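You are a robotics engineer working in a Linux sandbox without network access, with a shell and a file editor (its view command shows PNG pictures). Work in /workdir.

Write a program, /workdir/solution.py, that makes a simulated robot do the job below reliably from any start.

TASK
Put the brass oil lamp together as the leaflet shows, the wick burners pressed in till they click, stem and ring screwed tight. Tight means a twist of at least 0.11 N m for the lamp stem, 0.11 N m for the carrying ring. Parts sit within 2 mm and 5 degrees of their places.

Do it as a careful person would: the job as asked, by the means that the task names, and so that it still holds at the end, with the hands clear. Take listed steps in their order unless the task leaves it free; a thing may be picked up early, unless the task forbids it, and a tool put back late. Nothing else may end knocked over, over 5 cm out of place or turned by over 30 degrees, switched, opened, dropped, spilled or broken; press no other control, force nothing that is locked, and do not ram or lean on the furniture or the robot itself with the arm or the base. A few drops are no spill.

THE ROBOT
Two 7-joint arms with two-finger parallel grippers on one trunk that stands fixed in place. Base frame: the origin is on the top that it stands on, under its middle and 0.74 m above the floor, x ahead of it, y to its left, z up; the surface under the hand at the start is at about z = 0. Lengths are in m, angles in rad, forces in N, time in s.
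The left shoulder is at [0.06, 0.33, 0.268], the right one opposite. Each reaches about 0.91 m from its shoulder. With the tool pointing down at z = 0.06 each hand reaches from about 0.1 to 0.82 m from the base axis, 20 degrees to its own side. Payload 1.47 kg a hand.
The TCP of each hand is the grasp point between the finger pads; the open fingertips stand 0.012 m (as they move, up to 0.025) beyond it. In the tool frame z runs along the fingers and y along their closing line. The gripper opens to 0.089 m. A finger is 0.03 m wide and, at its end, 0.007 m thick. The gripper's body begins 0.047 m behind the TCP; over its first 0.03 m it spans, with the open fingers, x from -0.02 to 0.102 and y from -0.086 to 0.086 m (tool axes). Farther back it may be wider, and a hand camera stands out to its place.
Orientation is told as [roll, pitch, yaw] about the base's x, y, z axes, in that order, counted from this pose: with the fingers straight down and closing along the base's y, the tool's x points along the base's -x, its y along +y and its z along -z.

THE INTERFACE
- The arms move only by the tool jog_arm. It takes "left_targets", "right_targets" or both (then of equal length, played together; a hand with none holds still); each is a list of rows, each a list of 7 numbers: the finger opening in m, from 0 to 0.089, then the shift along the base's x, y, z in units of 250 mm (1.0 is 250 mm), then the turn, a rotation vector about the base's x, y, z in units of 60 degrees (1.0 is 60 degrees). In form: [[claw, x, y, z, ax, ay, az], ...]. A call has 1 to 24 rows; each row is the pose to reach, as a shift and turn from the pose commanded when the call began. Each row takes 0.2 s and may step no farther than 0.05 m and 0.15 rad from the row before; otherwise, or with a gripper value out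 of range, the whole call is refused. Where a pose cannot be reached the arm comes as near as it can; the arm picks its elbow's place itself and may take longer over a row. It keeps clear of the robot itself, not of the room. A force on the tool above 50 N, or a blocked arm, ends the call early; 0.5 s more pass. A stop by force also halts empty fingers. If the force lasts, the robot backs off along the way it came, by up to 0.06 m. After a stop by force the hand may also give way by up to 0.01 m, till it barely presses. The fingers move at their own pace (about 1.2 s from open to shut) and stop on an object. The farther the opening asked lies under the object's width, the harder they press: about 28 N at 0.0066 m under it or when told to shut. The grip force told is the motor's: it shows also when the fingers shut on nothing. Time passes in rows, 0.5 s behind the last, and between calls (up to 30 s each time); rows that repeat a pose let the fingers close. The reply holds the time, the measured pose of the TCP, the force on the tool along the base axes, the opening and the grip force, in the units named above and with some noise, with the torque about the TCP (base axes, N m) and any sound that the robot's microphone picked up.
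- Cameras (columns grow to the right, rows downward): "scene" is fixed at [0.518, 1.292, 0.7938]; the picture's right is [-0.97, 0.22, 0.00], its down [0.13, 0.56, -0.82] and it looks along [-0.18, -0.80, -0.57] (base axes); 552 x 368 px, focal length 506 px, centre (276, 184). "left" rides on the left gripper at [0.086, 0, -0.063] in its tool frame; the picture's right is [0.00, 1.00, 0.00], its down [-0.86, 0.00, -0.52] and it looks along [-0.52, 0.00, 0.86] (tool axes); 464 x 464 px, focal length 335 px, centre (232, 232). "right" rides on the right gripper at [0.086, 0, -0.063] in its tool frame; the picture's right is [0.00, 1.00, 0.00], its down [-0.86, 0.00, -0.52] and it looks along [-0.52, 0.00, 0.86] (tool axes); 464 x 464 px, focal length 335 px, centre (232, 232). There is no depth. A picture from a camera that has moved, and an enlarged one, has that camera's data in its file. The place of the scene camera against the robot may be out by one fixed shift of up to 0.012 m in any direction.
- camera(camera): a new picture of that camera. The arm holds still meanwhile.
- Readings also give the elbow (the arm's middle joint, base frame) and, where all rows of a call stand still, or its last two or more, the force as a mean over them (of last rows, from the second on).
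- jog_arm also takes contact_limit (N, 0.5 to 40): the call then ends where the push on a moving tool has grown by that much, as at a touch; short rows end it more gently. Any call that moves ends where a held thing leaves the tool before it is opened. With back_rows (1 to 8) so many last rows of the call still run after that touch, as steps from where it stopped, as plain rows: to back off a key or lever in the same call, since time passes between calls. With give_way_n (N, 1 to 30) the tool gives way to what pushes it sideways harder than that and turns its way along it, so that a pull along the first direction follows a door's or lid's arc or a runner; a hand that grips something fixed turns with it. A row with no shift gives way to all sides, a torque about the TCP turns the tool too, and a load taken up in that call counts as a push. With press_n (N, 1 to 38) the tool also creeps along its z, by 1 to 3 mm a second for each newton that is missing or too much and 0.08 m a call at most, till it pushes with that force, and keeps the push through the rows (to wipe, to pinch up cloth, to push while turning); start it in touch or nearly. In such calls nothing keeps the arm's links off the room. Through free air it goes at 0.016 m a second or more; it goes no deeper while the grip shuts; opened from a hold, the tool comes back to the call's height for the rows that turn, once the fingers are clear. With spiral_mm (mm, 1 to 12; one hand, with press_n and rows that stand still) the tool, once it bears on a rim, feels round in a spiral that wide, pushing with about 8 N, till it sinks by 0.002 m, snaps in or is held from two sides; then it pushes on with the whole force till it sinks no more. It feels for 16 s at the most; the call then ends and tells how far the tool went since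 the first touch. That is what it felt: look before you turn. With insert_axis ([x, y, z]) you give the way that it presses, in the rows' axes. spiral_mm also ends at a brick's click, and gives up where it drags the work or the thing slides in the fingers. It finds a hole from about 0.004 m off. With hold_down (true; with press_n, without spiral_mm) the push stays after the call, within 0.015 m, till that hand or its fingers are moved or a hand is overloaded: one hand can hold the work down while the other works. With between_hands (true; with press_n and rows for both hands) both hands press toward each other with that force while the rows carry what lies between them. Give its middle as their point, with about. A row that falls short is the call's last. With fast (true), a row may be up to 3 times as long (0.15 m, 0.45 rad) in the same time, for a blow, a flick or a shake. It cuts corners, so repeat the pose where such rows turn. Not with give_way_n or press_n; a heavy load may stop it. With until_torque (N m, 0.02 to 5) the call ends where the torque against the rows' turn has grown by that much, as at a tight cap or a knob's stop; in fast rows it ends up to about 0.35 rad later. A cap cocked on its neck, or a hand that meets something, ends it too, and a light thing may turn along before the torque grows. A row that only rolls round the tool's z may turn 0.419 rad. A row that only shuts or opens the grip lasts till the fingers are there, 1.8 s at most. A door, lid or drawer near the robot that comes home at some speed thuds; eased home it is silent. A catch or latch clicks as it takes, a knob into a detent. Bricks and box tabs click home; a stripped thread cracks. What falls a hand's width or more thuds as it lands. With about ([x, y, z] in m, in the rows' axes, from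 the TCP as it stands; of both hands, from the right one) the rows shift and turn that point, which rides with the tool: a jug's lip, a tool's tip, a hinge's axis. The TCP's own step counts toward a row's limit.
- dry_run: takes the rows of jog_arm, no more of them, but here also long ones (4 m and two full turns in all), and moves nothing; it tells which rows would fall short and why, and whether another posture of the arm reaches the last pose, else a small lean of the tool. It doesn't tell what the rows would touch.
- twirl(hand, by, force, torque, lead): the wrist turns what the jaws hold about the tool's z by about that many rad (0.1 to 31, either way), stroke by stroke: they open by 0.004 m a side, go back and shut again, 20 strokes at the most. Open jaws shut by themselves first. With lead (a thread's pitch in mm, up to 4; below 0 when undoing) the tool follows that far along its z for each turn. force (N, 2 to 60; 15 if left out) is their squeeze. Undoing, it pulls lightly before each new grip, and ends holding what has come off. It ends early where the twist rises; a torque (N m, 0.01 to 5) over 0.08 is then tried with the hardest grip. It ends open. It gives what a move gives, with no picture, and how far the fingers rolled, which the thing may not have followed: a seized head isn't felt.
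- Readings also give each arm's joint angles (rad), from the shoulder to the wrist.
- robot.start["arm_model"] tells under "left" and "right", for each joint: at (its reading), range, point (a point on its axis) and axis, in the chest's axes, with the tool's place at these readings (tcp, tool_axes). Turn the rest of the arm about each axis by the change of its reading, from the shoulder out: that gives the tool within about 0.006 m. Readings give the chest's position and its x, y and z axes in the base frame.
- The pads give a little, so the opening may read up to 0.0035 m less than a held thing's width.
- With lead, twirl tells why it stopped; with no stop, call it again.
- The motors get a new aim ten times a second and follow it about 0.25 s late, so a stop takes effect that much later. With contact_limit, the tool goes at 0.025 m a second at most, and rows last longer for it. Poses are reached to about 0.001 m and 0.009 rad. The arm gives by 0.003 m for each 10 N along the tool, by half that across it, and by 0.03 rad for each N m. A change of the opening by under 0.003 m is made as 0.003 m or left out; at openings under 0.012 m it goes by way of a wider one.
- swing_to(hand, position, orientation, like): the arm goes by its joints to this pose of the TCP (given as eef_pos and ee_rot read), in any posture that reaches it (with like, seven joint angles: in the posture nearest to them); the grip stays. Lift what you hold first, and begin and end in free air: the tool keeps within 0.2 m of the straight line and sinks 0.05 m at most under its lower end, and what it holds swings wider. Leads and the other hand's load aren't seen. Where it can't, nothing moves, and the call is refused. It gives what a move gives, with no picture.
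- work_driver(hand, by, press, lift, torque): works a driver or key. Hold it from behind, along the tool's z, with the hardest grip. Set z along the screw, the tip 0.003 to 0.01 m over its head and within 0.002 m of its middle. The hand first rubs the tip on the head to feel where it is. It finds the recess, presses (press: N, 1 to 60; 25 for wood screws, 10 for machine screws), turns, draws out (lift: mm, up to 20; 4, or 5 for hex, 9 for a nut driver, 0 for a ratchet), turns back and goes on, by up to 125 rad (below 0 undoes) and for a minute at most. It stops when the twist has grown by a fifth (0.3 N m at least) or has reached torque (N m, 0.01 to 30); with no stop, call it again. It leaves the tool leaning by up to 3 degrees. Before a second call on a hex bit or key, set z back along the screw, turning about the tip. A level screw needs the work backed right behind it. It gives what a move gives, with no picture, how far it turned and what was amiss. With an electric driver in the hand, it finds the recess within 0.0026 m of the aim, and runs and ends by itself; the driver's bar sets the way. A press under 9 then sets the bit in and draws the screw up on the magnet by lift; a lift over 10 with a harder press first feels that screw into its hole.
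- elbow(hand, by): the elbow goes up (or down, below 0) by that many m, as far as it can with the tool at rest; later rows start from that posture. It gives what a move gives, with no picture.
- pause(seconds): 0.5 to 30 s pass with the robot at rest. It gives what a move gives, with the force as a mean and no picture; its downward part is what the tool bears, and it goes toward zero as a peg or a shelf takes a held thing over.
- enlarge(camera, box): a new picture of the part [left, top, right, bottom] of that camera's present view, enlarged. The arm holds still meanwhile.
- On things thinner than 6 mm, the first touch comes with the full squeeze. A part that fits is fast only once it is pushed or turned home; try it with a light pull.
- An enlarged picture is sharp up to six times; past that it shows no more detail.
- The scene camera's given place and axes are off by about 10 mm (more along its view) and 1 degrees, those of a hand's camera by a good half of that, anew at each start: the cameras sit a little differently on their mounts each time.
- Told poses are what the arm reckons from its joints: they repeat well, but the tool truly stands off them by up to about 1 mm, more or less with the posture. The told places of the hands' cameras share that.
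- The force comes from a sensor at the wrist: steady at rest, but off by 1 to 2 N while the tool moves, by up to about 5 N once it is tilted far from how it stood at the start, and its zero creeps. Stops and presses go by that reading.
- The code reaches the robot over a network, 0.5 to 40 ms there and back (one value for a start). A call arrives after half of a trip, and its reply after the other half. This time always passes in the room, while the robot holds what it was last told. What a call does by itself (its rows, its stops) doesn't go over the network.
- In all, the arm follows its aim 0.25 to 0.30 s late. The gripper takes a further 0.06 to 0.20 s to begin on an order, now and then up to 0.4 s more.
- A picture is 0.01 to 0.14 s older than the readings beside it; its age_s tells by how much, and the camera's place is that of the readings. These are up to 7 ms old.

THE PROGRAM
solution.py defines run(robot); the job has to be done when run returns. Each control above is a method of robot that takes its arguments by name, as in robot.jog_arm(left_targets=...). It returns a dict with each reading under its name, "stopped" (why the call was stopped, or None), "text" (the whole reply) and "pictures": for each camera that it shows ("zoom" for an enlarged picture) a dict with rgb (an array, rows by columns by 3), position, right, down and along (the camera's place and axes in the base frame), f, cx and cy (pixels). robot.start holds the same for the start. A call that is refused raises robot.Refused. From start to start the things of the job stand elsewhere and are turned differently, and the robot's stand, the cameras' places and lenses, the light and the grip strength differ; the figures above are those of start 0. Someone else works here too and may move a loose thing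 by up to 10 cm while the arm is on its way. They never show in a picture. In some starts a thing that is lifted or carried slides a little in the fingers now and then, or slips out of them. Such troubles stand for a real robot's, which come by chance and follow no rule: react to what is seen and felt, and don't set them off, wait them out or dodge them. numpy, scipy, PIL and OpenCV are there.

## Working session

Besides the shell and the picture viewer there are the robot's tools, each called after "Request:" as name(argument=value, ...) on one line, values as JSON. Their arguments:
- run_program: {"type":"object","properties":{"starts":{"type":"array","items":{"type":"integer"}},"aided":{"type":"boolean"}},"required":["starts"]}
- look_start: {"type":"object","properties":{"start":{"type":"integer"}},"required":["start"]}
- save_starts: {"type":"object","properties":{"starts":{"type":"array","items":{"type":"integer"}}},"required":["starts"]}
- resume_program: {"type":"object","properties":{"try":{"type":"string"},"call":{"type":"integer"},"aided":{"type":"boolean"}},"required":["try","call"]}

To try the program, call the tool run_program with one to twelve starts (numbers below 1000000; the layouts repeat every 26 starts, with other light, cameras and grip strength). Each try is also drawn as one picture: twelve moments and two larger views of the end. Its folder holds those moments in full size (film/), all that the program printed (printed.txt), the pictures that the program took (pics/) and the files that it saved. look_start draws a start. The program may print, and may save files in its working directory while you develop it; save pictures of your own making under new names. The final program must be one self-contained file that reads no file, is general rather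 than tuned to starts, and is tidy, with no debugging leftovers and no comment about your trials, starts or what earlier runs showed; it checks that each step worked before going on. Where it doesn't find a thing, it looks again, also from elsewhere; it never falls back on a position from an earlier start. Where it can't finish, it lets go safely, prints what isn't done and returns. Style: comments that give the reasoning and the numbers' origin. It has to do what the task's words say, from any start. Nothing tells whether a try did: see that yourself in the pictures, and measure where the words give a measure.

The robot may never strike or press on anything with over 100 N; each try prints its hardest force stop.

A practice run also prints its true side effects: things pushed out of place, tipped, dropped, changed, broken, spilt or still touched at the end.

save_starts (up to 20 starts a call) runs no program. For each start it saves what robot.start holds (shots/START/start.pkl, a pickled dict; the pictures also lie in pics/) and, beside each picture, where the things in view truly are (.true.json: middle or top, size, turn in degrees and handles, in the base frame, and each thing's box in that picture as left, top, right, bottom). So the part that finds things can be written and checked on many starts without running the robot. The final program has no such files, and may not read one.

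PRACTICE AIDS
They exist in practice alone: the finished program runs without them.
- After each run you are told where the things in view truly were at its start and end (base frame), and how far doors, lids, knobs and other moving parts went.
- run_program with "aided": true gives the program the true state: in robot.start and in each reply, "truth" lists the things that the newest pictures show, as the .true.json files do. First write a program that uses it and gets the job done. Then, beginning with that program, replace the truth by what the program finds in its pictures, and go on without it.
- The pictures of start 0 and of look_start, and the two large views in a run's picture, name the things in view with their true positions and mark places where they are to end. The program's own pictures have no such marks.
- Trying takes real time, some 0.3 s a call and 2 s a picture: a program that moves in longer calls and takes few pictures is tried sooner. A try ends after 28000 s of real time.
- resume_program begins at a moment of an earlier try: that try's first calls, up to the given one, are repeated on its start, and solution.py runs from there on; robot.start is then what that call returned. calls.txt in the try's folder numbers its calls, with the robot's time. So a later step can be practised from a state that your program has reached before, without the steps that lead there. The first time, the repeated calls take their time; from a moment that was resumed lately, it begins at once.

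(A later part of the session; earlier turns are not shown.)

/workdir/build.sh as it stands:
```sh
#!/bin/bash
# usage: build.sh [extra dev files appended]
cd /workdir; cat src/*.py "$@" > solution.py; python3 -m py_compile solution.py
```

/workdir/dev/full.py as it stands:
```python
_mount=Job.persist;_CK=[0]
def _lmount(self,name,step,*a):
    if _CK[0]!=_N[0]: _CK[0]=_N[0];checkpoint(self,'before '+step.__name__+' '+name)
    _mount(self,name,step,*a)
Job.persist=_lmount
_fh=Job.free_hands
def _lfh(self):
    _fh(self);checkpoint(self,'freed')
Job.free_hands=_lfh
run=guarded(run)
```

Request:
run_program(starts=[1000,1001,1002,1003,1004,1005,1006,1007,1008,1009])

```text
start 1000: the program ran to its end; ended at 1216 s after 836 calls; force stops 0; side effects: none; picture: runs/048_start1000/film.png
truly, at the start (base frame, m): lamp foot middle [0.426, 0.176, 0.026], turned -25.0 degrees; glazed bead middle [0.443, 0.497, 0.016], turned -46.0 degrees; oil font middle [0.1, -0.108, 0.025], turned -50.0 degrees; font lid middle [0.291, 0.32, 0.015], turned 85.0 degrees; light shield middle [0.249, 0.421, 0.02], turned 109.0 degrees; lamp stem middle [0.562, 0.407, 0.113], turned -135.0 degrees; wick burner middle [0.27, 0.149, 0.007], turned 5.0 degrees; wick burner middle [0.356, 0.016, 0.007], turned 162.0 degrees; carrying ring middle [0.154, 0.086, 0.022], turned 27.0 degrees; leaflet middle [0.553, -0.006, 0.133], turned -135.0 degrees
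truly, at the end (base frame, m): lamp foot middle [0.426, 0.175, 0.026], turned -25.0 degrees; glazed bead middle [0.426, 0.175, 0.102], turned 55.0 degrees; oil font middle [0.413, 0.179, 0.143], turned -106.0 degrees; font lid middle [0.426, 0.175, 0.177], turned -167.0 degrees; light shield middle [0.418, 0.167, 0.216], turned 134.0 degrees; lamp stem middle [0.426, 0.175, 0.143], turned -158.0 degrees; wick burner middle [0.439, 0.122, 0.162], turned -166.0 degrees; wick burner middle [0.466, 0.213, 0.162], turned 29.0 degrees; wick burner middle [0.373, 0.191, 0.162], turned -149.0 degrees; carrying ring middle [0.426, 0.175, 0.265], turned -75.0 degrees
burner 3: the right arm fell short by 5 mm
The lamp is assembled.

start 1001: the program ran to its end; ended at 1112 s after 771 calls; force stops 0; side effects: none; picture: runs/048_start1001/film.png
truly, at the start (base frame, m): lamp foot middle [0.216, 0.241, 0.026], turned 20.0 degrees; glazed bead middle [0.476, 0.424, 0.016], turned 81.0 degrees; oil font middle [0.397, 0.066, 0.025], turned -64.0 degrees; font lid middle [0.424, 0.248, 0.015], turned 68.0 degrees; light shield middle [0.328, 0.434, 0.033], turned -15.0 degrees; lamp stem middle [0.31, 0.535, 0.113], turned -90.0 degrees; wick burner middle [0.404, 0.177, 0.007], turned 131.0 degrees; wick burner middle [0.352, 0.244, 0.007], turned 121.0 degrees; wick burner middle [0.154, 0.097, 0.007], turned -74.0 degrees; carrying ring middle [0.178, -0.112, 0.006], turned -49.0 degrees; leaflet middle [0.608, 0.384, 0.133], turned -90.0 degrees
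truly, at the end (base frame, m): lamp foot middle [0.216, 0.242, 0.026], turned 19.0 degrees; oil font middle [0.224, 0.23, 0.143], turned 32.0 degrees; font lid middle [0.217, 0.242, 0.177], turned 57.0 degrees; light shield middle [0.211, 0.231, 0.216], turned 151.0 degrees; lamp stem middle [0.216, 0.242, 0.143], turned -136.0 degrees; wick burner middle [0.243, 0.29, 0.162], turned -21.0 degrees; wick burner middle [0.162, 0.24, 0.162], turned -84.0 degrees; wick burner middle [0.246, 0.195, 0.162], turned -34.0 degrees; carrying ring middle [0.216, 0.242, 0.265], turned -103.0 degrees
shield: the light shield did not go in
The lamp is assembled.

start 1002: the program ran to its end; ended at 1134 s after 758 calls; force stops 0; side effects: none; picture: runs/048_start1002/film.png
truly, at the start (base frame, m): lamp foot middle [0.367, 0.252, 0.026], turned -143.0 degrees; glazed bead middle [0.504, 0.561, 0.016], turned -169.0 degrees; oil font middle [0.312, 0.025, 0.025], turned -47.0 degrees; font lid middle [0.43, 0.468, 0.015], turned 156.0 degrees; light shield middle [0.666, 0.531, 0.02], turned -96.0 degrees; lamp stem middle [0.562, 0.407, 0.113], turned -135.0 degrees; wick burner middle [0.245, -0.103, 0.007], turned -139.0 degrees; wick burner middle [0.237, 0.239, 0.007], turned -28.0 degrees; wick burner middle [0.064, 0.109, 0.007], turned -125.0 degrees; carrying ring middle [0.139, 0.192, 0.006], turned -62.0 degrees; leaflet middle [0.611, 0.013, 0.133], turned -135.0 degrees
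truly, at the end (base frame, m): lamp foot middle [0.367, 0.252, 0.026], turned -143.0 degrees; oil font middle [0.356, 0.26, 0.143], turned -124.0 degrees; font lid middle [0.367, 0.252, 0.177], turned 164.0 degrees; light shield middle [0.357, 0.247, 0.216], turned 117.0 degrees; lamp stem middle [0.367, 0.252, 0.143], turned -149.0 degrees; wick burner middle [0.363, 0.197, 0.162], turned -172.0 degrees; wick burner middle [0.322, 0.283, 0.162], turned -152.0 degrees; wick burner middle [0.417, 0.276, 0.162], turned -60.0 degrees; carrying ring middle [0.367, 0.252, 0.265], turned -138.0 degrees
The lamp is assembled.

start 1003: the program ran to its end; ended at 1218 s after 815 calls; force stops 0; side effects: none; picture: runs/048_start1003/film.png
truly, at the start (base frame, m): lamp foot middle [0.283, 0.195, 0.026], turned -9.0 degrees; glazed bead middle [0.276, 0.379, 0.026], turned -96.0 degrees; oil font middle [0.348, 0.008, 0.041], turned -160.0 degrees; font lid middle [0.105, 0.184, 0.015], turned -25.0 degrees; light shield middle [0.496, 0.487, 0.02], turned -51.0 degrees; lamp stem middle [0.31, 0.485, 0.113], turned -90.0 degrees; wick burner middle [0.331, -0.248, 0.007], turned 48.0 degrees; wick burner middle [0.165, 0.039, 0.007], turned -150.0 degrees; wick burner middle [0.163, -0.116, 0.007], turned -104.0 degrees; carrying ring middle [0.413, -0.109, 0.006], turned 55.0 degrees; leaflet middle [0.577, 0.163, 0.133], turned -98.0 degrees
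truly, at the end (base frame, m): lamp foot middle [0.283, 0.195, 0.026], turned -10.0 degrees; oil font middle [0.293, 0.205, 0.143], turned 135.0 degrees; font lid middle [0.283, 0.195, 0.177], turned -5.0 degrees; light shield middle [0.275, 0.187, 0.216], turned 134.0 degrees; lamp stem middle [0.283, 0.195, 0.143], turned -122.0 degrees; wick burner middle [0.297, 0.142, 0.162], turned -104.0 degrees; wick burner middle [0.322, 0.234, 0.162], turned 30.0 degrees; wick burner middle [0.23, 0.21, 0.162], turned -113.0 degrees; carrying ring middle [0.283, 0.195, 0.265], turned -121.0 degrees
lid: the right arm cannot go there
The lamp is assembled.

start 1004: the program ran to its end; ended at 1189 s after 805 calls; force stops 0; side effects: none; picture: runs/048_start1004/film.png
truly, at the start (base frame, m): lamp foot middle [0.19, -0.176, 0.026], turned -141.0 degrees; glazed bead middle [0.181, 0.106, 0.016], turned 47.0 degrees; oil font middle [0.392, -0.408, 0.026], turned 9.0 degrees; font lid middle [0.16, -0.014, 0.015], turned 47.0 degrees; light shield middle [0.37, 0.141, 0.02], turned 94.0 degrees; lamp stem middle [0.31, 0.085, 0.113], turned -90.0 degrees; wick burner middle [0.352, -0.245, 0.007], turned 174.0 degrees; wick burner middle [0.188, -0.614, 0.007], turned 102.0 degrees; wick burner middle [0.416, -0.315, 0.007], turned 180.0 degrees; leaflet middle [0.576, -0.196, 0.133], turned -91.0 degrees
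truly, at the end (base frame, m): lamp foot middle [0.19, -0.176, 0.026], turned -142.0 degrees; glazed bead middle [0.19, -0.176, 0.102], turned 70.0 degrees; oil font middle [0.199, -0.187, 0.143], turned 37.0 degrees; font lid middle [0.19, -0.176, 0.177], turned 57.0 degrees; light shield middle [0.185, -0.187, 0.216], turned 157.0 degrees; lamp stem middle [0.19, -0.176, 0.143], turned -101.0 degrees; wick burner middle [0.212, -0.126, 0.162], turned -9.0 degrees; wick burner middle [0.223, -0.22, 0.162], turned -41.0 degrees; wick burner middle [0.136, -0.183, 0.162], turned 91.0 degrees; carrying ring middle [0.19, -0.176, 0.265], turned -67.0 degrees
The lamp is assembled.

start 1005: the program ran to its end; ended at 1346 s after 908 calls; force stops 0; side effects: none; picture: runs/048_start1005/film.png
truly, at the start (base frame, m): lamp foot middle [0.285, 0.318, 0.026], turned 103.0 degrees; glazed bead middle [0.567, 0.34, 0.016], turned -107.0 degrees; oil font middle [0.251, 0.046, 0.041], turned 39.0 degrees; font lid middle [0.418, 0.205, 0.015], turned 63.0 degrees; light shield middle [0.487, 0.227, 0.02], turned 89.0 degrees; lamp stem middle [0.562, 0.407, 0.113], turned -135.0 degrees; wick burner middle [0.227, 0.196, 0.007], turned 26.0 degrees; wick burner middle [0.344, -0.145, 0.007], turned 66.0 degrees; wick burner middle [0.103, -0.099, 0.007], turned 85.0 degrees; carrying ring middle [0.122, -0.005, 0.022], turned 128.0 degrees; leaflet middle [0.576, 0.059, 0.133], turned -135.0 degrees
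truly, at the end (base frame, m): lamp foot middle [0.285, 0.318, 0.026], turned 103.0 degrees; glazed bead middle [0.285, 0.318, 0.102], turned -173.0 degrees; oil font middle [0.285, 0.304, 0.143], turned -1.0 degrees; font lid middle [0.285, 0.318, 0.177], turned 67.0 degrees; light shield middle [0.275, 0.312, 0.216], turned 120.0 degrees; lamp stem middle [0.285, 0.318, 0.143], turned -142.0 degrees; wick burner middle [0.238, 0.346, 0.162], turned 45.0 degrees; wick burner middle [0.333, 0.344, 0.162], turned 45.0 degrees; wick burner middle [0.284, 0.263, 0.162], turned 165.0 degrees; carrying ring middle [0.285, 0.318, 0.265], turned -156.0 degrees
burner 2: the fingers closed to 4 mm on the wick burner
The lamp is assembled.

start 1006: the program ran to its end; ended at 1110 s after 751 calls; force stops 0; side effects: none; picture: runs/048_start1006/film.png
truly, at the start (base frame, m): lamp foot middle [0.269, 0.322, 0.026], turned -42.0 degrees; glazed bead middle [0.482, 0.29, 0.016], turned -164.0 degrees; oil font middle [0.261, -0.034, 0.025], turned -57.0 degrees; font lid middle [0.364, 0.389, 0.015], turned 25.0 degrees; light shield middle [0.409, 0.197, 0.02], turned 150.0 degrees; lamp stem middle [0.562, 0.407, 0.113], turned -135.0 degrees; wick burner middle [0.338, 0.247, 0.007], turned -105.0 degrees; wick burner middle [0.356, 0.105, 0.007], turned -46.0 degrees; wick burner middle [0.286, 0.179, 0.007], turned 147.0 degrees; carrying ring middle [0.113, 0.179, 0.006], turned 122.0 degrees; leaflet middle [0.644, 0.09, 0.133], turned -127.0 degrees
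truly, at the end (base frame, m): lamp foot middle [0.27, 0.322, 0.026], turned -43.0 degrees; glazed bead middle [0.27, 0.322, 0.102], turned -102.0 degrees; oil font middle [0.257, 0.328, 0.143], turned -115.0 degrees; font lid middle [0.27, 0.322, 0.177], turned 12.0 degrees; light shield middle [0.269, 0.333, 0.216], turned 4.0 degrees; lamp stem middle [0.27, 0.322, 0.143], turned -158.0 degrees; wick burner middle [0.315, 0.354, 0.162], turned -69.0 degrees; wick burner middle [0.22, 0.345, 0.162], turned 65.0 degrees; wick burner middle [0.275, 0.268, 0.162], turned -66.0 degrees; carrying ring middle [0.27, 0.322, 0.265], turned -146.0 degrees
The lamp is assembled.

start 1007: the program ran to its end; ended at 1295 s after 851 calls; force stops 0; side effects: none; picture: runs/048_start1007/film.png
truly, at the start (base frame, m): lamp foot middle [0.373, 0.239, 0.026], turned 68.0 degrees; glazed bead middle [0.487, 0.181, 0.016], turned 76.0 degrees; oil font middle [0.298, 0.054, 0.027], turned -128.0 degrees; font lid middle [0.354, 0.42, 0.015], turned -51.0 degrees; light shield middle [0.472, 0.491, 0.02], turned -136.0 degrees; lamp stem middle [0.562, 0.407, 0.113], turned -135.0 degrees; wick burner middle [0.284, -0.088, 0.007], turned -88.0 degrees; wick burner middle [0.31, 0.367, 0.007], turned 85.0 degrees; wick burner middle [0.03, 0.171, 0.007], turned 120.0 degrees; carrying ring middle [0.213, 0.148, 0.017], turned -172.0 degrees; leaflet middle [0.602, 0.025, 0.133], turned -139.0 degrees
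truly, at the end (base frame, m): lamp foot middle [0.354, 0.191, 0.026], turned 67.0 degrees; glazed bead middle [0.354, 0.191, 0.102], turned 176.0 degrees; oil font middle [0.342, 0.184, 0.143], turned -60.0 degrees; font lid middle [0.354, 0.191, 0.177], turned -88.0 degrees; light shield middle [0.344, 0.197, 0.216], turned 60.0 degrees; lamp stem middle [0.354, 0.191, 0.143], turned 44.0 degrees; wick burner middle [0.306, 0.164, 0.162], turned -108.0 degrees; wick burner middle [0.354, 0.246, 0.162], turned 96.0 degrees; wick burner middle [0.401, 0.163, 0.162], turned -119.0 degrees; carrying ring middle [0.354, 0.191, 0.265], turned -26.0 degrees
stem: the lamp is not where it was
The lamp is assembled.

start 1008: the program ran to its end; ended at 1236 s after 832 calls; force stops 0; side effects: none; picture: runs/048_start1008/film.png
truly, at the start (base frame, m): lamp foot middle [0.234, -0.091, 0.026], turned -124.0 degrees; glazed bead middle [0.159, 0.152, 0.016], turned -55.0 degrees; oil font middle [0.407, -0.34, 0.025], turned 22.0 degrees; font lid middle [0.411, 0.049, 0.015], turned -141.0 degrees; light shield middle [0.414, -0.087, 0.02], turned 174.0 degrees; lamp stem middle [0.31, 0.185, 0.113], turned -90.0 degrees; wick burner middle [0.456, -0.484, 0.007], turned 145.0 degrees; wick burner middle [0.07, -0.165, 0.007], turned -91.0 degrees; wick burner middle [0.389, -0.214, 0.007], turned 91.0 degrees; carrying ring middle [0.246, -0.502, 0.006], turned -138.0 degrees; leaflet middle [0.592, -0.049, 0.133], turned -90.0 degrees
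truly, at the end (base frame, m): lamp foot middle [0.234, -0.09, 0.026], turned -125.0 degrees; glazed bead middle [0.234, -0.091, 0.102], turned 6.0 degrees; oil font middle [0.248, -0.093, 0.143], turned 79.0 degrees; font lid middle [0.235, -0.09, 0.177], turned -149.0 degrees; light shield middle [0.223, -0.088, 0.216], turned 78.0 degrees; lamp stem middle [0.234, -0.09, 0.143], turned -116.0 degrees; wick burner middle [0.289, -0.101, 0.162], turned -56.0 degrees; wick burner middle [0.198, -0.132, 0.162], turned -176.0 degrees; wick burner middle [0.217, -0.038, 0.162], turned 14.0 degrees; carrying ring middle [0.234, -0.09, 0.265], turned -54.0 degrees
shield: the left arm was stopped: stopped (left hand): the held thing left the tool; the commanded pose is now the measured one
The lamp is assembled.

start 1009: the program ran to its end; ended at 1254 s after 892 calls; force stops 0; side effects: none; picture: runs/048_start1009/film.png
truly, at the start (base frame, m): lamp foot middle [0.217, 0.283, 0.026], turned -175.0 degrees; glazed bead middle [0.355, 0.343, 0.016], turned -153.0 degrees; font lid middle [0.366, 0.569, 0.015], turned 46.0 degrees; light shield middle [0.34, 0.519, 0.02], turned 4.0 degrees; lamp stem middle [0.26, 0.535, 0.113], turned -90.0 degrees; wick burner middle [0.365, 0.183, 0.007], turned 180.0 degrees; wick burner middle [0.371, 0.241, 0.007], turned 41.0 degrees; wick burner middle [0.342, -0.149, 0.007], turned 40.0 degrees; carrying ring middle [0.288, 0.044, 0.022], turned 126.0 degrees; leaflet middle [0.518, 0.296, 0.133], turned -87.0 degrees
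truly, at the end (base frame, m): lamp foot middle [0.217, 0.282, 0.026], turned -176.0 degrees; glazed bead middle [0.217, 0.282, 0.102], turned -68.0 degrees; oil font middle [0.22, 0.295, 0.143], turned 168.0 degrees; font lid middle [0.217, 0.281, 0.177], turned -57.0 degrees; light shield middle [0.209, 0.29, 0.216], turned 45.0 degrees; lamp stem middle [0.217, 0.282, 0.143], turned 178.0 degrees; wick burner middle [0.228, 0.335, 0.162], turned 36.0 degrees; wick burner middle [0.165, 0.264, 0.162], turned -27.0 degrees; wick burner middle [0.258, 0.244, 0.162], turned -108.0 degrees; carrying ring middle [0.217, 0.282, 0.265], turned 172.0 degrees; leaflet middle [0.518, 0.296, 0.133], turned -87.0 degrees
burner 2: the fingers closed to 4 mm on the wick burner
lid: the font lid slipped out of the fingers
shield: the light shield slipped out of the fingers
The lamp is assembled.
```

View /workdir/runs/048_start1009/film.png

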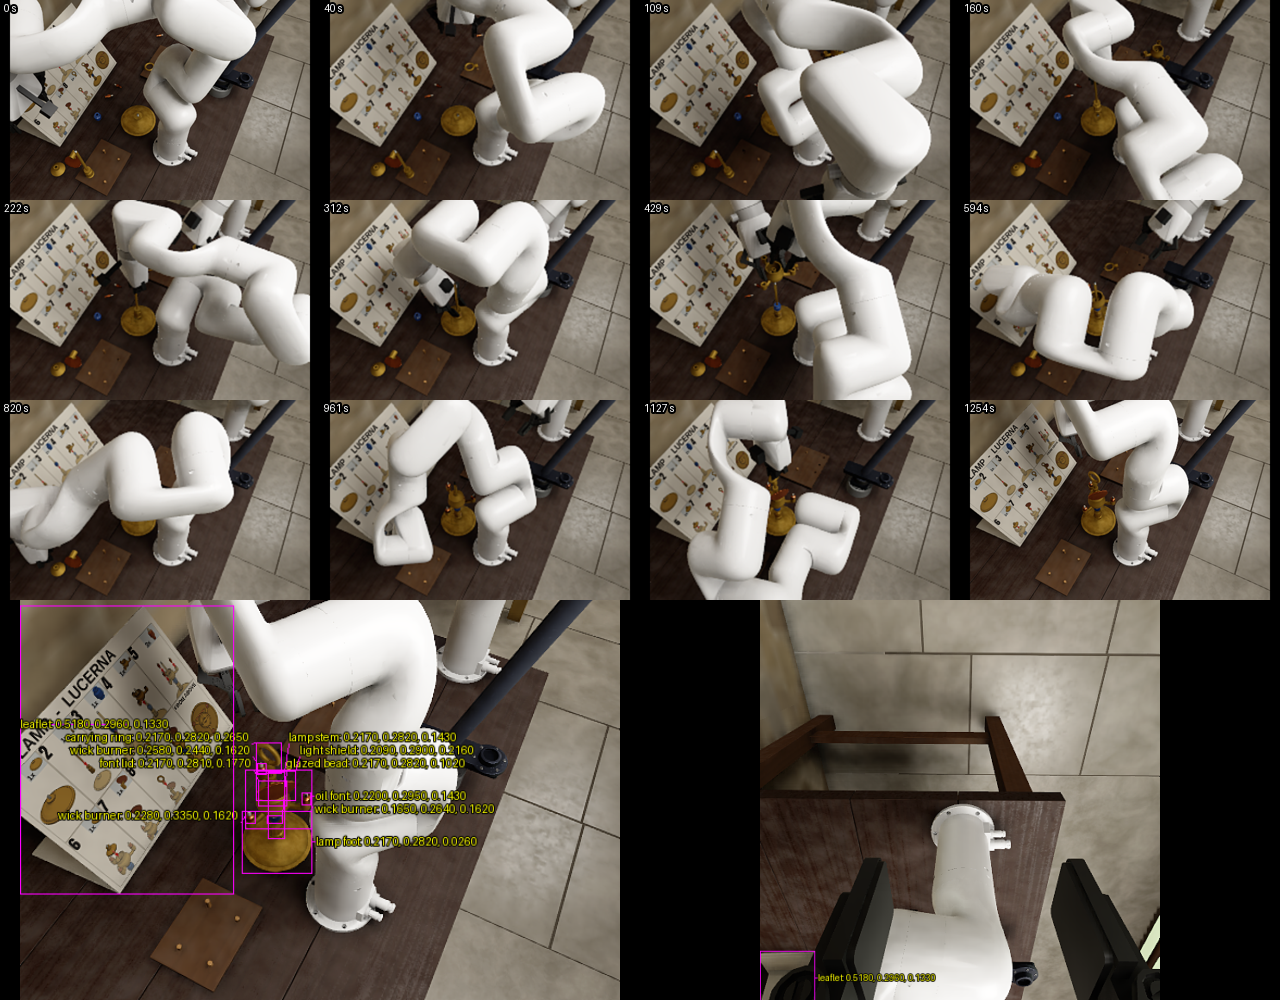

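```bash
cd /workdir; cat dev/pics.py; ls runs/047_start229/pics | grep -E "^4[345]" | tr '\n' ' '; sed -n '/closed to 4/,$p' runs/047_start229/log.txt | grep -m2 recognise; grep recognise runs/047_start229/log.txt | grep "burner 3" 
```

```text
# pics.py RUN FROM TO [size]: the program's pictures between call numbers -> /tmp/m.png
import pickle,sys,cv2,numpy as np
R=[r for f in sorted(__import__('glob').glob(f'/workdir/runs/{sys.argv[1]}/raw*.pkl')) for r in pickle.load(open(f,'rb')) if int(sys.argv[2])<=r['n']<=int(sys.argv[3])];s=int((sys.argv[4:]+[240])[0])
ims=[cv2.putText(cv2.resize(r['rgb'][...,::-1],(s,s),interpolation=cv2.INTER_AREA),f"{r['n']}{r['hand'][0]}",(2,14),0,.5,(0,255,0)) for r in R]
n=min(len(ims),1000//s);ims+=[ims[0]*0]*(-len(ims)%n);cv2.imwrite('/tmp/m.png',np.vstack([np.hstack(ims[i:i+n]) for i in range(0,len(ims),n)]))
444_zoom.json 444_zoom.png 449_zoom.json 449_zoom.png   :: recognise burner 3 q0.98 [210 179] [364.1 231.5   7. ] lean90.0 yaw7.1 [0s]
  :: recognise lid q0.98 [442 322] [365.6 569.5  -0. ] lean0.0 yaw-92.1 [0s]
  :: recognise burner 3 q0.97 [210 173] [348.5 183.2   7. ] lean90.0 yaw1.7 [0s]
  :: recognise burner 3 q0.98 [210 179] [364.1 231.5   7. ] lean90.0 yaw7.1 [0s]
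```

```bash
cd /workdir && ls runs/047_start229/pics | grep png | tr '\n' ' ' | sed 's/_zoom.png//g'; echo; grep -n -E "enlarge|camera" runs/047_start229/calls.txt | awk '{print $1}' | cut -d: -f2 | tr '\n' ' '
```

```text
000_left.png 000_right.png 000_scene.png 004_left.png 007_left.png 009_left.png 011_left.png 014_left.png 016_right.png 018_right.png 021_right.png 023_right.png 025_right.png 032_left.png 034_left.png 036_left.png 039_left.png 041_left.png 043_right.png 046_right.png 048_right.png 050_right.png 053_right.png 056 058 061 063 067 070 081 094 097 099 104 121 124 134 136 188 190 196 199 227 230 235 250 252 264 266 268 270 275 291 295 310 312 314 316 323 339 341 353 356 376 378 380 382 384 392 407 416 418 444 449 472 475 477 479 484 495 497 499 500 503 510 533 536 549 552 569 571 573 575 581 598 603 607 619 621 622 624 626 628 
4 6 8 10 12 14 16 18 20 22 27 29 31 33 35 37 39 41 43 45 47 49 51 53 56 58 67 77 79 81 85 100 103 112 114 159 161 166 169 196 198 203 217 219 230 232 234 236 240 255 259 273 275 277 279 285 301 303 314 317 336 338 340 342 344 351 366 374 376 401 406 428 431 433 435 440 450 452 454 455 458 465 486 489 501 504 521 523 525 527 532 549 554 557 569 571 572 574 576 578 
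```

```bash
cd /workdir && python3 -c "
import cv2,numpy as np
cv2.imwrite('/tmp/m.png',np.hstack([cv2.resize(cv2.imread(f'runs/047_start229/pics/{n}_zoom.png'),(300,300)) for n in (479,484,495)]))"
```

```text
(no output)
```

View /tmp/m.png

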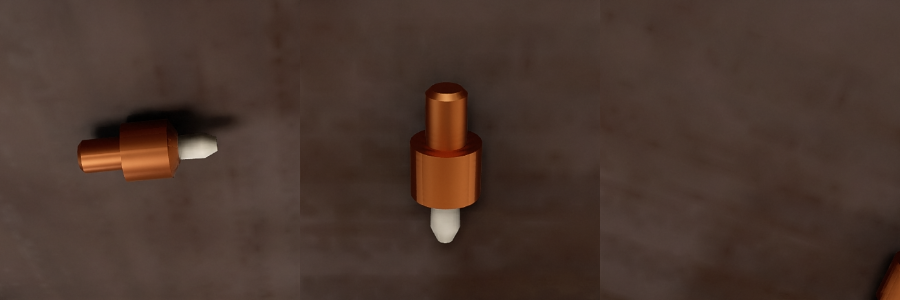

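Request:
run_program(starts=[1010,1011,1012,1013,1014,1015,1016,1017,1018,1019])

```text
start 1010: the program ran to its end; ended at 1154 s after 787 calls; force stops 0; side effects: none; picture: runs/049_start1010/film.png
truly, at the start (base frame, m): lamp foot middle [0.252, 0.297, 0.026], turned 173.0 degrees; glazed bead middle [0.583, 0.314, 0.016], turned -179.0 degrees; oil font middle [0.101, -0.086, 0.025], turned 165.0 degrees; font lid middle [0.419, 0.209, 0.015], turned 23.0 degrees; light shield middle [0.362, 0.39, 0.02], turned -131.0 degrees; lamp stem middle [0.562, 0.407, 0.113], turned -135.0 degrees; wick burner middle [0.366, 0.008, 0.007], turned 144.0 degrees; wick burner middle [-0.019, 0.207, 0.007], turned -169.0 degrees; wick burner middle [0.368, 0.127, 0.007], turned 28.0 degrees; carrying ring middle [0.052, 0.103, 0.006], turned 74.0 degrees; leaflet middle [0.52, -0.058, 0.133], turned -137.0 degrees
truly, at the end (base frame, m): lamp foot middle [0.252, 0.297, 0.026], turned 173.0 degrees; oil font middle [0.263, 0.305, 0.143], turned 129.0 degrees; font lid middle [0.252, 0.297, 0.177], turned -34.0 degrees; light shield middle [0.251, 0.308, 0.216], turned 9.0 degrees; lamp stem middle [0.252, 0.297, 0.143], turned -154.0 degrees; wick burner middle [0.261, 0.242, 0.162], turned -65.0 degrees; wick burner middle [0.295, 0.332, 0.162], turned -45.0 degrees; wick burner middle [0.201, 0.316, 0.162], turned 53.0 degrees; carrying ring middle [0.252, 0.297, 0.265], turned -154.0 degrees; leaflet middle [0.52, -0.058, 0.133], turned -137.0 degrees
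The lamp is assembled.

start 1011: the program ran to its end; ended at 1391 s after 913 calls; force stops 0; side effects: none; picture: runs/049_start1011/film.png
truly, at the start (base frame, m): lamp foot middle [0.386, 0.149, 0.026], turned 76.0 degrees; glazed bead middle [0.263, 0.272, 0.016], turned -81.0 degrees; oil font middle [0.316, -0.045, 0.041], turned 91.0 degrees; font lid middle [0.174, 0.182, 0.015], turned -72.0 degrees; light shield middle [0.399, 0.289, 0.02], turned -117.0 degrees; lamp stem middle [0.31, 0.485, 0.113], turned -90.0 degrees; wick burner middle [0.178, 0.078, 0.007], turned 55.0 degrees; wick burner middle [0.444, 0.029, 0.007], turned 58.0 degrees; wick burner middle [0.124, -0.091, 0.007], turned -102.0 degrees; carrying ring middle [0.417, -0.082, 0.006], turned -13.0 degrees; leaflet middle [0.601, 0.223, 0.133], turned -94.0 degrees
truly, at the end (base frame, m): lamp foot middle [0.386, 0.149, 0.026], turned 76.0 degrees; glazed bead middle [0.387, 0.149, 0.102], turned -65.0 degrees; oil font middle [0.372, 0.149, 0.143], turned -92.0 degrees; font lid middle [0.386, 0.148, 0.177], turned -117.0 degrees; light shield middle [0.38, 0.139, 0.216], turned 148.0 degrees; lamp stem middle [0.386, 0.149, 0.143], turned -132.0 degrees; wick burner middle [0.331, 0.15, 0.162], turned -180.0 degrees; wick burner middle [0.412, 0.1, 0.162], turned -82.0 degrees; wick burner middle [0.415, 0.195, 0.162], turned 1.0 degrees; carrying ring middle [0.386, 0.149, 0.265], turned -103.0 degrees
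bead: the fingers closed to 16 mm on the glazed bead
font: the left arm was stopped: stopped (left hand): the held thing left the tool; the commanded pose is now the measured one
burner 3: the wick burner slipped out of the fingers
The lamp is assembled.

start 1012: the program ran to its end; ended at 1241 s after 845 calls; force stops 0; side effects: none; picture: runs/049_start1012/film.png
truly, at the start (base frame, m): lamp foot middle [0.421, 0.192, 0.026], turned -177.0 degrees; glazed bead middle [0.624, 0.398, 0.016], turned -137.0 degrees; oil font middle [0.296, 0.023, 0.027], turned -133.0 degrees; font lid middle [0.301, 0.352, 0.015], turned -160.0 degrees; light shield middle [0.395, 0.374, 0.026], turned -125.0 degrees; lamp stem middle [0.562, 0.407, 0.113], turned -135.0 degrees; wick burner middle [0.245, -0.115, 0.007], turned 81.0 degrees; wick burner middle [0.365, 0.07, 0.007], turned -96.0 degrees; wick burner middle [0.271, 0.232, 0.007], turned -170.0 degrees; carrying ring middle [0.123, -0.044, 0.018], turned 9.0 degrees; leaflet middle [0.521, -0.035, 0.133], turned -136.0 degrees
truly, at the end (base frame, m): lamp foot middle [0.421, 0.192, 0.026], turned -177.0 degrees; oil font middle [0.408, 0.189, 0.143], turned -79.0 degrees; font lid middle [0.422, 0.192, 0.177], turned 99.0 degrees; light shield middle [0.418, 0.181, 0.216], turned 162.0 degrees; lamp stem middle [0.421, 0.192, 0.143], turned -150.0 degrees; wick burner middle [0.367, 0.181, 0.162], turned -179.0 degrees; wick burner middle [0.457, 0.15, 0.162], turned -106.0 degrees; wick burner middle [0.439, 0.244, 0.162], turned 101.0 degrees; carrying ring middle [0.421, 0.192, 0.265], turned -47.0 degrees; leaflet middle [0.521, -0.035, 0.133], turned -136.0 degrees
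The lamp is assembled.

start 1013: the program ran to its end; ended at 1449 s after 952 calls; force stops 0; side effects: none; picture: runs/049_start1013/film.png
truly, at the start (base frame, m): lamp foot middle [0.468, 0.186, 0.026], turned 123.0 degrees; glazed bead middle [0.5, 0.414, 0.026], turned -54.0 degrees; oil font middle [0.301, 0.014, 0.025], turned -85.0 degrees; font lid middle [0.327, 0.301, 0.015], turned -143.0 degrees; light shield middle [0.389, 0.431, 0.02], turned -39.0 degrees; lamp stem middle [0.562, 0.407, 0.113], turned -135.0 degrees; wick burner middle [0.019, 0.136, 0.007], turned -89.0 degrees; wick burner middle [0.32, 0.17, 0.007], turned 18.0 degrees; wick burner middle [0.134, 0.238, 0.007], turned 49.0 degrees; carrying ring middle [0.13, -0.104, 0.006], turned 0.0 degrees; leaflet middle [0.556, -0.028, 0.133], turned -135.0 degrees
truly, at the end (base frame, m): lamp foot middle [0.469, 0.186, 0.026], turned 123.0 degrees; oil font middle [0.459, 0.177, 0.143], turned -46.0 degrees; font lid middle [0.469, 0.186, 0.177], turned -40.0 degrees; light shield middle [0.471, 0.175, 0.216], turned -168.0 degrees; lamp stem middle [0.469, 0.186, 0.143], turned -160.0 degrees; wick burner middle [0.521, 0.171, 0.162], turned 59.0 degrees; wick burner middle [0.429, 0.148, 0.162], turned 158.0 degrees; wick burner middle [0.455, 0.24, 0.162], turned 134.0 degrees; carrying ring middle [0.469, 0.186, 0.265], turned -1.0 degrees
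bead: the glazed bead is no longer where it was
lid: the font lid slipped out of the fingers
lid: the font lid slipped out of the fingers
The lamp is assembled.

start 1014: the program ran to its end; ended at 1349 s after 898 calls; force stops 0; side effects: none; picture: runs/049_start1014/film.png
truly, at the start (base frame, m): lamp foot middle [0.357, 0.227, 0.026], turned -168.0 degrees; glazed bead middle [0.336, 0.41, 0.016], turned -163.0 degrees; oil font middle [0.274, -0.008, 0.023], turned -44.0 degrees; font lid middle [0.602, 0.316, 0.015], turned 62.0 degrees; light shield middle [0.311, 0.548, 0.02], turned 49.0 degrees; lamp stem middle [0.562, 0.407, 0.113], turned -135.0 degrees; wick burner middle [0.174, 0.233, 0.007], turned 62.0 degrees; wick burner middle [0.111, 0.183, 0.007], turned -103.0 degrees; wick burner middle [0.047, 0.116, 0.007], turned -46.0 degrees; carrying ring middle [0.178, 0.291, 0.006], turned -25.0 degrees; leaflet middle [0.597, 0.074, 0.133], turned -129.0 degrees
truly, at the end (base frame, m): lamp foot middle [0.357, 0.227, 0.026], turned -168.0 degrees; glazed bead middle [0.357, 0.227, 0.102], turned 75.0 degrees; oil font middle [0.367, 0.217, 0.143], turned 46.0 degrees; font lid middle [0.357, 0.227, 0.177], turned 81.0 degrees; light shield middle [0.369, 0.23, 0.216], turned -75.0 degrees; lamp stem middle [0.357, 0.227, 0.143], turned -146.0 degrees; wick burner middle [0.397, 0.188, 0.162], turned -151.0 degrees; wick burner middle [0.304, 0.212, 0.162], turned -148.0 degrees; wick burner middle [0.371, 0.28, 0.162], turned 86.0 degrees; carrying ring middle [0.357, 0.227, 0.265], turned 100.0 degrees
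bead: the glazed bead is no longer where it was
shield: the light shield slipped out of the fingers
The lamp is assembled.

start 1015: the program ran to its end; ended at 1457 s after 959 calls; force stops 0; side effects: none; picture: runs/049_start1015/film.png
truly, at the start (base frame, m): lamp foot middle [0.17, 0.163, 0.026], turned -2.0 degrees; glazed bead middle [0.094, 0.453, 0.013], turned -83.0 degrees; oil font middle [0.301, -0.076, 0.025], turned -86.0 degrees; light shield middle [0.276, 0.493, 0.025], turned 53.0 degrees; lamp stem middle [0.21, 0.485, 0.113], turned -90.0 degrees; wick burner middle [0.056, 0.072, 0.007], turned 116.0 degrees; wick burner middle [0.148, -0.22, 0.007], turned 121.0 degrees; wick burner middle [0.062, -0.134, 0.007], turned -151.0 degrees; carrying ring middle [0.043, 0.169, 0.006], turned 17.0 degrees; leaflet middle [0.465, 0.278, 0.133], turned -93.0 degrees
truly, at the end (base frame, m): lamp foot middle [0.17, 0.163, 0.026], turned -2.0 degrees; oil font middle [0.171, 0.149, 0.143], turned 1.0 degrees; font lid middle [0.171, 0.163, 0.177], turned -111.0 degrees; light shield middle [0.17, 0.175, 0.216], turned 0.0 degrees; lamp stem middle [0.17, 0.163, 0.143], turned -177.0 degrees; wick burner middle [0.218, 0.191, 0.162], turned -76.0 degrees; wick burner middle [0.172, 0.108, 0.162], turned -147.0 degrees; wick burner middle [0.123, 0.189, 0.162], turned -116.0 degrees; carrying ring middle [0.17, 0.163, 0.265], turned 149.0 degrees
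shield: the left arm was stopped: stopped (left hand): the held thing left the tool; the commanded pose is now the measured one
shield: the left arm was stopped: stopped (left hand): the held thing left the tool; the commanded pose is now the measured one
The lamp is assembled.

start 1016: the program ran to its end; ended at 1287 s after 883 calls; force stops 0; side effects: none; picture: runs/049_start1016/film.png
truly, at the start (base frame, m): lamp foot middle [0.282, -0.065, 0.026], turned -83.0 degrees; glazed bead middle [0.281, 0.096, 0.026], turned -109.0 degrees; oil font middle [0.425, -0.359, 0.025], turned 90.0 degrees; font lid middle [0.296, 0.293, 0.015], turned 102.0 degrees; light shield middle [0.117, 0.156, 0.02], turned 67.0 degrees; lamp stem middle [0.31, 0.185, 0.113], turned -90.0 degrees; wick burner middle [0.444, -0.109, 0.007], turned 64.0 degrees; wick burner middle [0.218, -0.504, 0.007], turned -130.0 degrees; wick burner middle [0.156, -0.105, 0.007], turned 84.0 degrees; carrying ring middle [0.318, -0.328, 0.022], turned 115.0 degrees; leaflet middle [0.617, -0.172, 0.133], turned -90.0 degrees
truly, at the end (base frame, m): lamp foot middle [0.282, -0.064, 0.026], turned -84.0 degrees; glazed bead middle [0.282, -0.065, 0.102], turned -159.0 degrees; oil font middle [0.293, -0.055, 0.143], turned 129.0 degrees; font lid middle [0.282, -0.064, 0.177], turned 55.0 degrees; light shield middle [0.273, -0.071, 0.216], turned 126.0 degrees; lamp stem middle [0.282, -0.064, 0.143], turned -123.0 degrees; wick burner middle [0.231, -0.044, 0.162], turned -159.0 degrees; wick burner middle [0.29, -0.118, 0.162], turned -50.0 degrees; wick burner middle [0.325, -0.03, 0.162], turned 25.0 degrees; carrying ring middle [0.282, -0.064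, 0.265], turned -125.0 degrees
The lamp is assembled.

start 1017: the program ran to its end; ended at 1338 s after 943 calls; force stops 0; side effects: none; picture: runs/049_start1017/film.png
truly, at the start (base frame, m): lamp foot middle [0.273, 0.355, 0.026], turned -27.0 degrees; glazed bead middle [0.4, 0.266, 0.016], turned 116.0 degrees; oil font middle [0.27, -0.023, 0.023], turned -23.0 degrees; font lid middle [0.576, 0.56, 0.015], turned 46.0 degrees; light shield middle [0.474, 0.376, 0.033], turned -7.0 degrees; lamp stem middle [0.562, 0.407, 0.113], turned -135.0 degrees; wick burner middle [0.282, 0.14, 0.007], turned -111.0 degrees; wick burner middle [0.167, 0.199, 0.007], turned 101.0 degrees; wick burner middle [0.223, 0.208, 0.007], turned -80.0 degrees; carrying ring middle [0.046, 0.115, 0.006], turned 14.0 degrees; leaflet middle [0.61, 0.098, 0.133], turned -134.0 degrees
truly, at the end (base frame, m): lamp foot middle [0.272, 0.355, 0.026], turned -29.0 degrees; glazed bead middle [0.272, 0.355, 0.102], turned 135.0 degrees; oil font middle [0.28, 0.366, 0.143], turned 144.0 degrees; font lid middle [0.272, 0.355, 0.177], turned 1.0 degrees; light shield middle [0.267, 0.366, 0.216], turned 22.0 degrees; lamp stem middle [0.272, 0.355, 0.143], turned -160.0 degrees; wick burner middle [0.294, 0.305, 0.162], turned -83.0 degrees; wick burner middle [0.305, 0.399, 0.162], turned -50.0 degrees; wick burner middle [0.217, 0.361, 0.162], turned 100.0 degrees; carrying ring middle [0.272, 0.355, 0.265], turned -155.0 degrees
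ring: the carrying ring did not go in
ring: the carrying ring did not go in
ring: the carrying ring did not go in
ring: the carrying ring slipped out of the fingers
The lamp is assembled.

start 1018: the program ran to its end; ended at 1255 s after 830 calls; force stops 0; side effects: none; picture: runs/049_start1018/film.png
truly, at the start (base frame, m): lamp foot middle [0.267, 0.295, 0.026], turned 178.0 degrees; glazed bead middle [0.408, 0.179, 0.016], turned 69.0 degrees; oil font middle [0.233, 0.05, 0.041], turned -178.0 degrees; font lid middle [0.432, 0.387, 0.025], turned 135.0 degrees; light shield middle [0.456, 0.58, 0.02], turned -26.0 degrees; lamp stem middle [0.562, 0.407, 0.113], turned -135.0 degrees; carrying ring middle [0.143, 0.139, 0.013], turned 139.0 degrees; leaflet middle [0.566, 0.023, 0.133], turned -139.0 degrees
truly, at the end (base frame, m): lamp foot middle [0.267, 0.295, 0.026], turned 178.0 degrees; glazed bead middle [0.267, 0.295, 0.102], turned -6.0 degrees; oil font middle [0.268, 0.309, 0.143], turned 175.0 degrees; font lid middle [0.267, 0.295, 0.177], turned 90.0 degrees; light shield middle [0.266, 0.283, 0.216], turned 174.0 degrees; lamp stem middle [0.267, 0.295, 0.143], turned 171.0 degrees; wick burner middle [0.272, 0.35, 0.162], turned -4.0 degrees; wick burner middle [0.217, 0.272, 0.162], turned -110.0 degrees; wick burner middle [0.312, 0.263, 0.162], turned -54.0 degrees; carrying ring middle [0.267, 0.295, 0.265], turned -83.0 degrees
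burner 2: the right arm cannot make way
The lamp is assembled.

start 1019: the program ran to its end; ended at 1228 s after 838 calls; force stops 0; side effects: none; picture: runs/049_start1019/film.png
truly, at the start (base frame, m): lamp foot middle [0.24, 0.185, 0.026], turned -95.0 degrees; glazed bead middle [0.269, 0.599, 0.016], turned 131.0 degrees; oil font middle [0.13, -0.14, 0.025], turned 95.0 degrees; font lid middle [0.398, 0.408, 0.015], turned -124.0 degrees; light shield middle [0.096, 0.135, 0.02], turned 174.0 degrees; lamp stem middle [0.26, 0.485, 0.113], turned -90.0 degrees; wick burner middle [0.109, 0.075, 0.007], turned 121.0 degrees; wick burner middle [0.347, 0.156, 0.007], turned 179.0 degrees; wick burner middle [0.379, -0.184, 0.007], turned 2.0 degrees; carrying ring middle [0.273, -0.075, 0.022], turned 70.0 degrees; leaflet middle [0.487, 0.098, 0.133], turned -90.0 degrees
truly, at the end (base frame, m): lamp foot middle [0.24, 0.185, 0.026], turned -96.0 degrees; oil font middle [0.254, 0.188, 0.143], turned 105.0 degrees; font lid middle [0.24, 0.185, 0.177], turned -145.0 degrees; light shield middle [0.243, 0.196, 0.216], turned -15.0 degrees; lamp stem middle [0.24, 0.185, 0.143], turned -125.0 degrees; wick burner middle [0.202, 0.223, 0.162], turned 62.0 degrees; wick burner middle [0.294, 0.199, 0.162], turned -89.0 degrees; wick burner middle [0.226, 0.131, 0.162], turned -118.0 degrees; carrying ring middle [0.24, 0.185, 0.265], turned 164.0 degrees
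The lamp is assembled.
```

```bash
cd /workdir && python3 -c "
import cv2,numpy as np,glob,os
F=sorted(glob.glob('runs/049_start1017/pics/*zoom.png'),key=lambda f:int(os.path.basename(f).split('_')[0]))[-30:]
I=[cv2.putText(cv2.resize(cv2.imread(f),(200,200),interpolation=cv2.INTER_AREA),os.path.basename(f).split('_')[0],(2,14),0,.5,(0,255,0)) for f in F]
cv2.imwrite('/tmp/m.png',np.vstack([np.hstack(I[i:i+6]) for i in range(0,30,6)]))"
```

```text
(no output)
```

View /tmp/m.png

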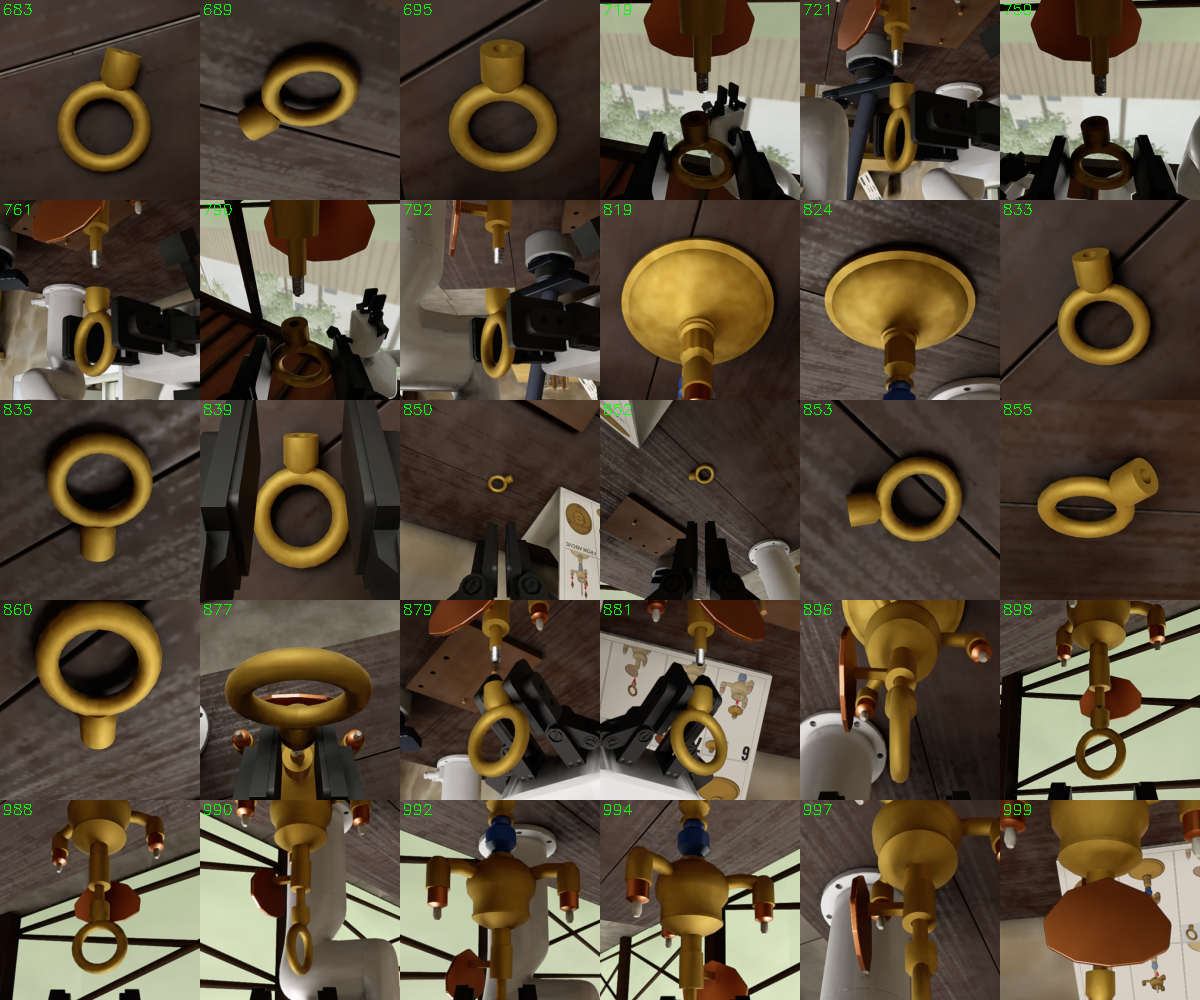

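```bash
cd /workdir && ./build.sh dev/log.py dev/full.py; cp /tmp/final_a.py /workdir/dev/final_a.py
```

```text
(no output)
```

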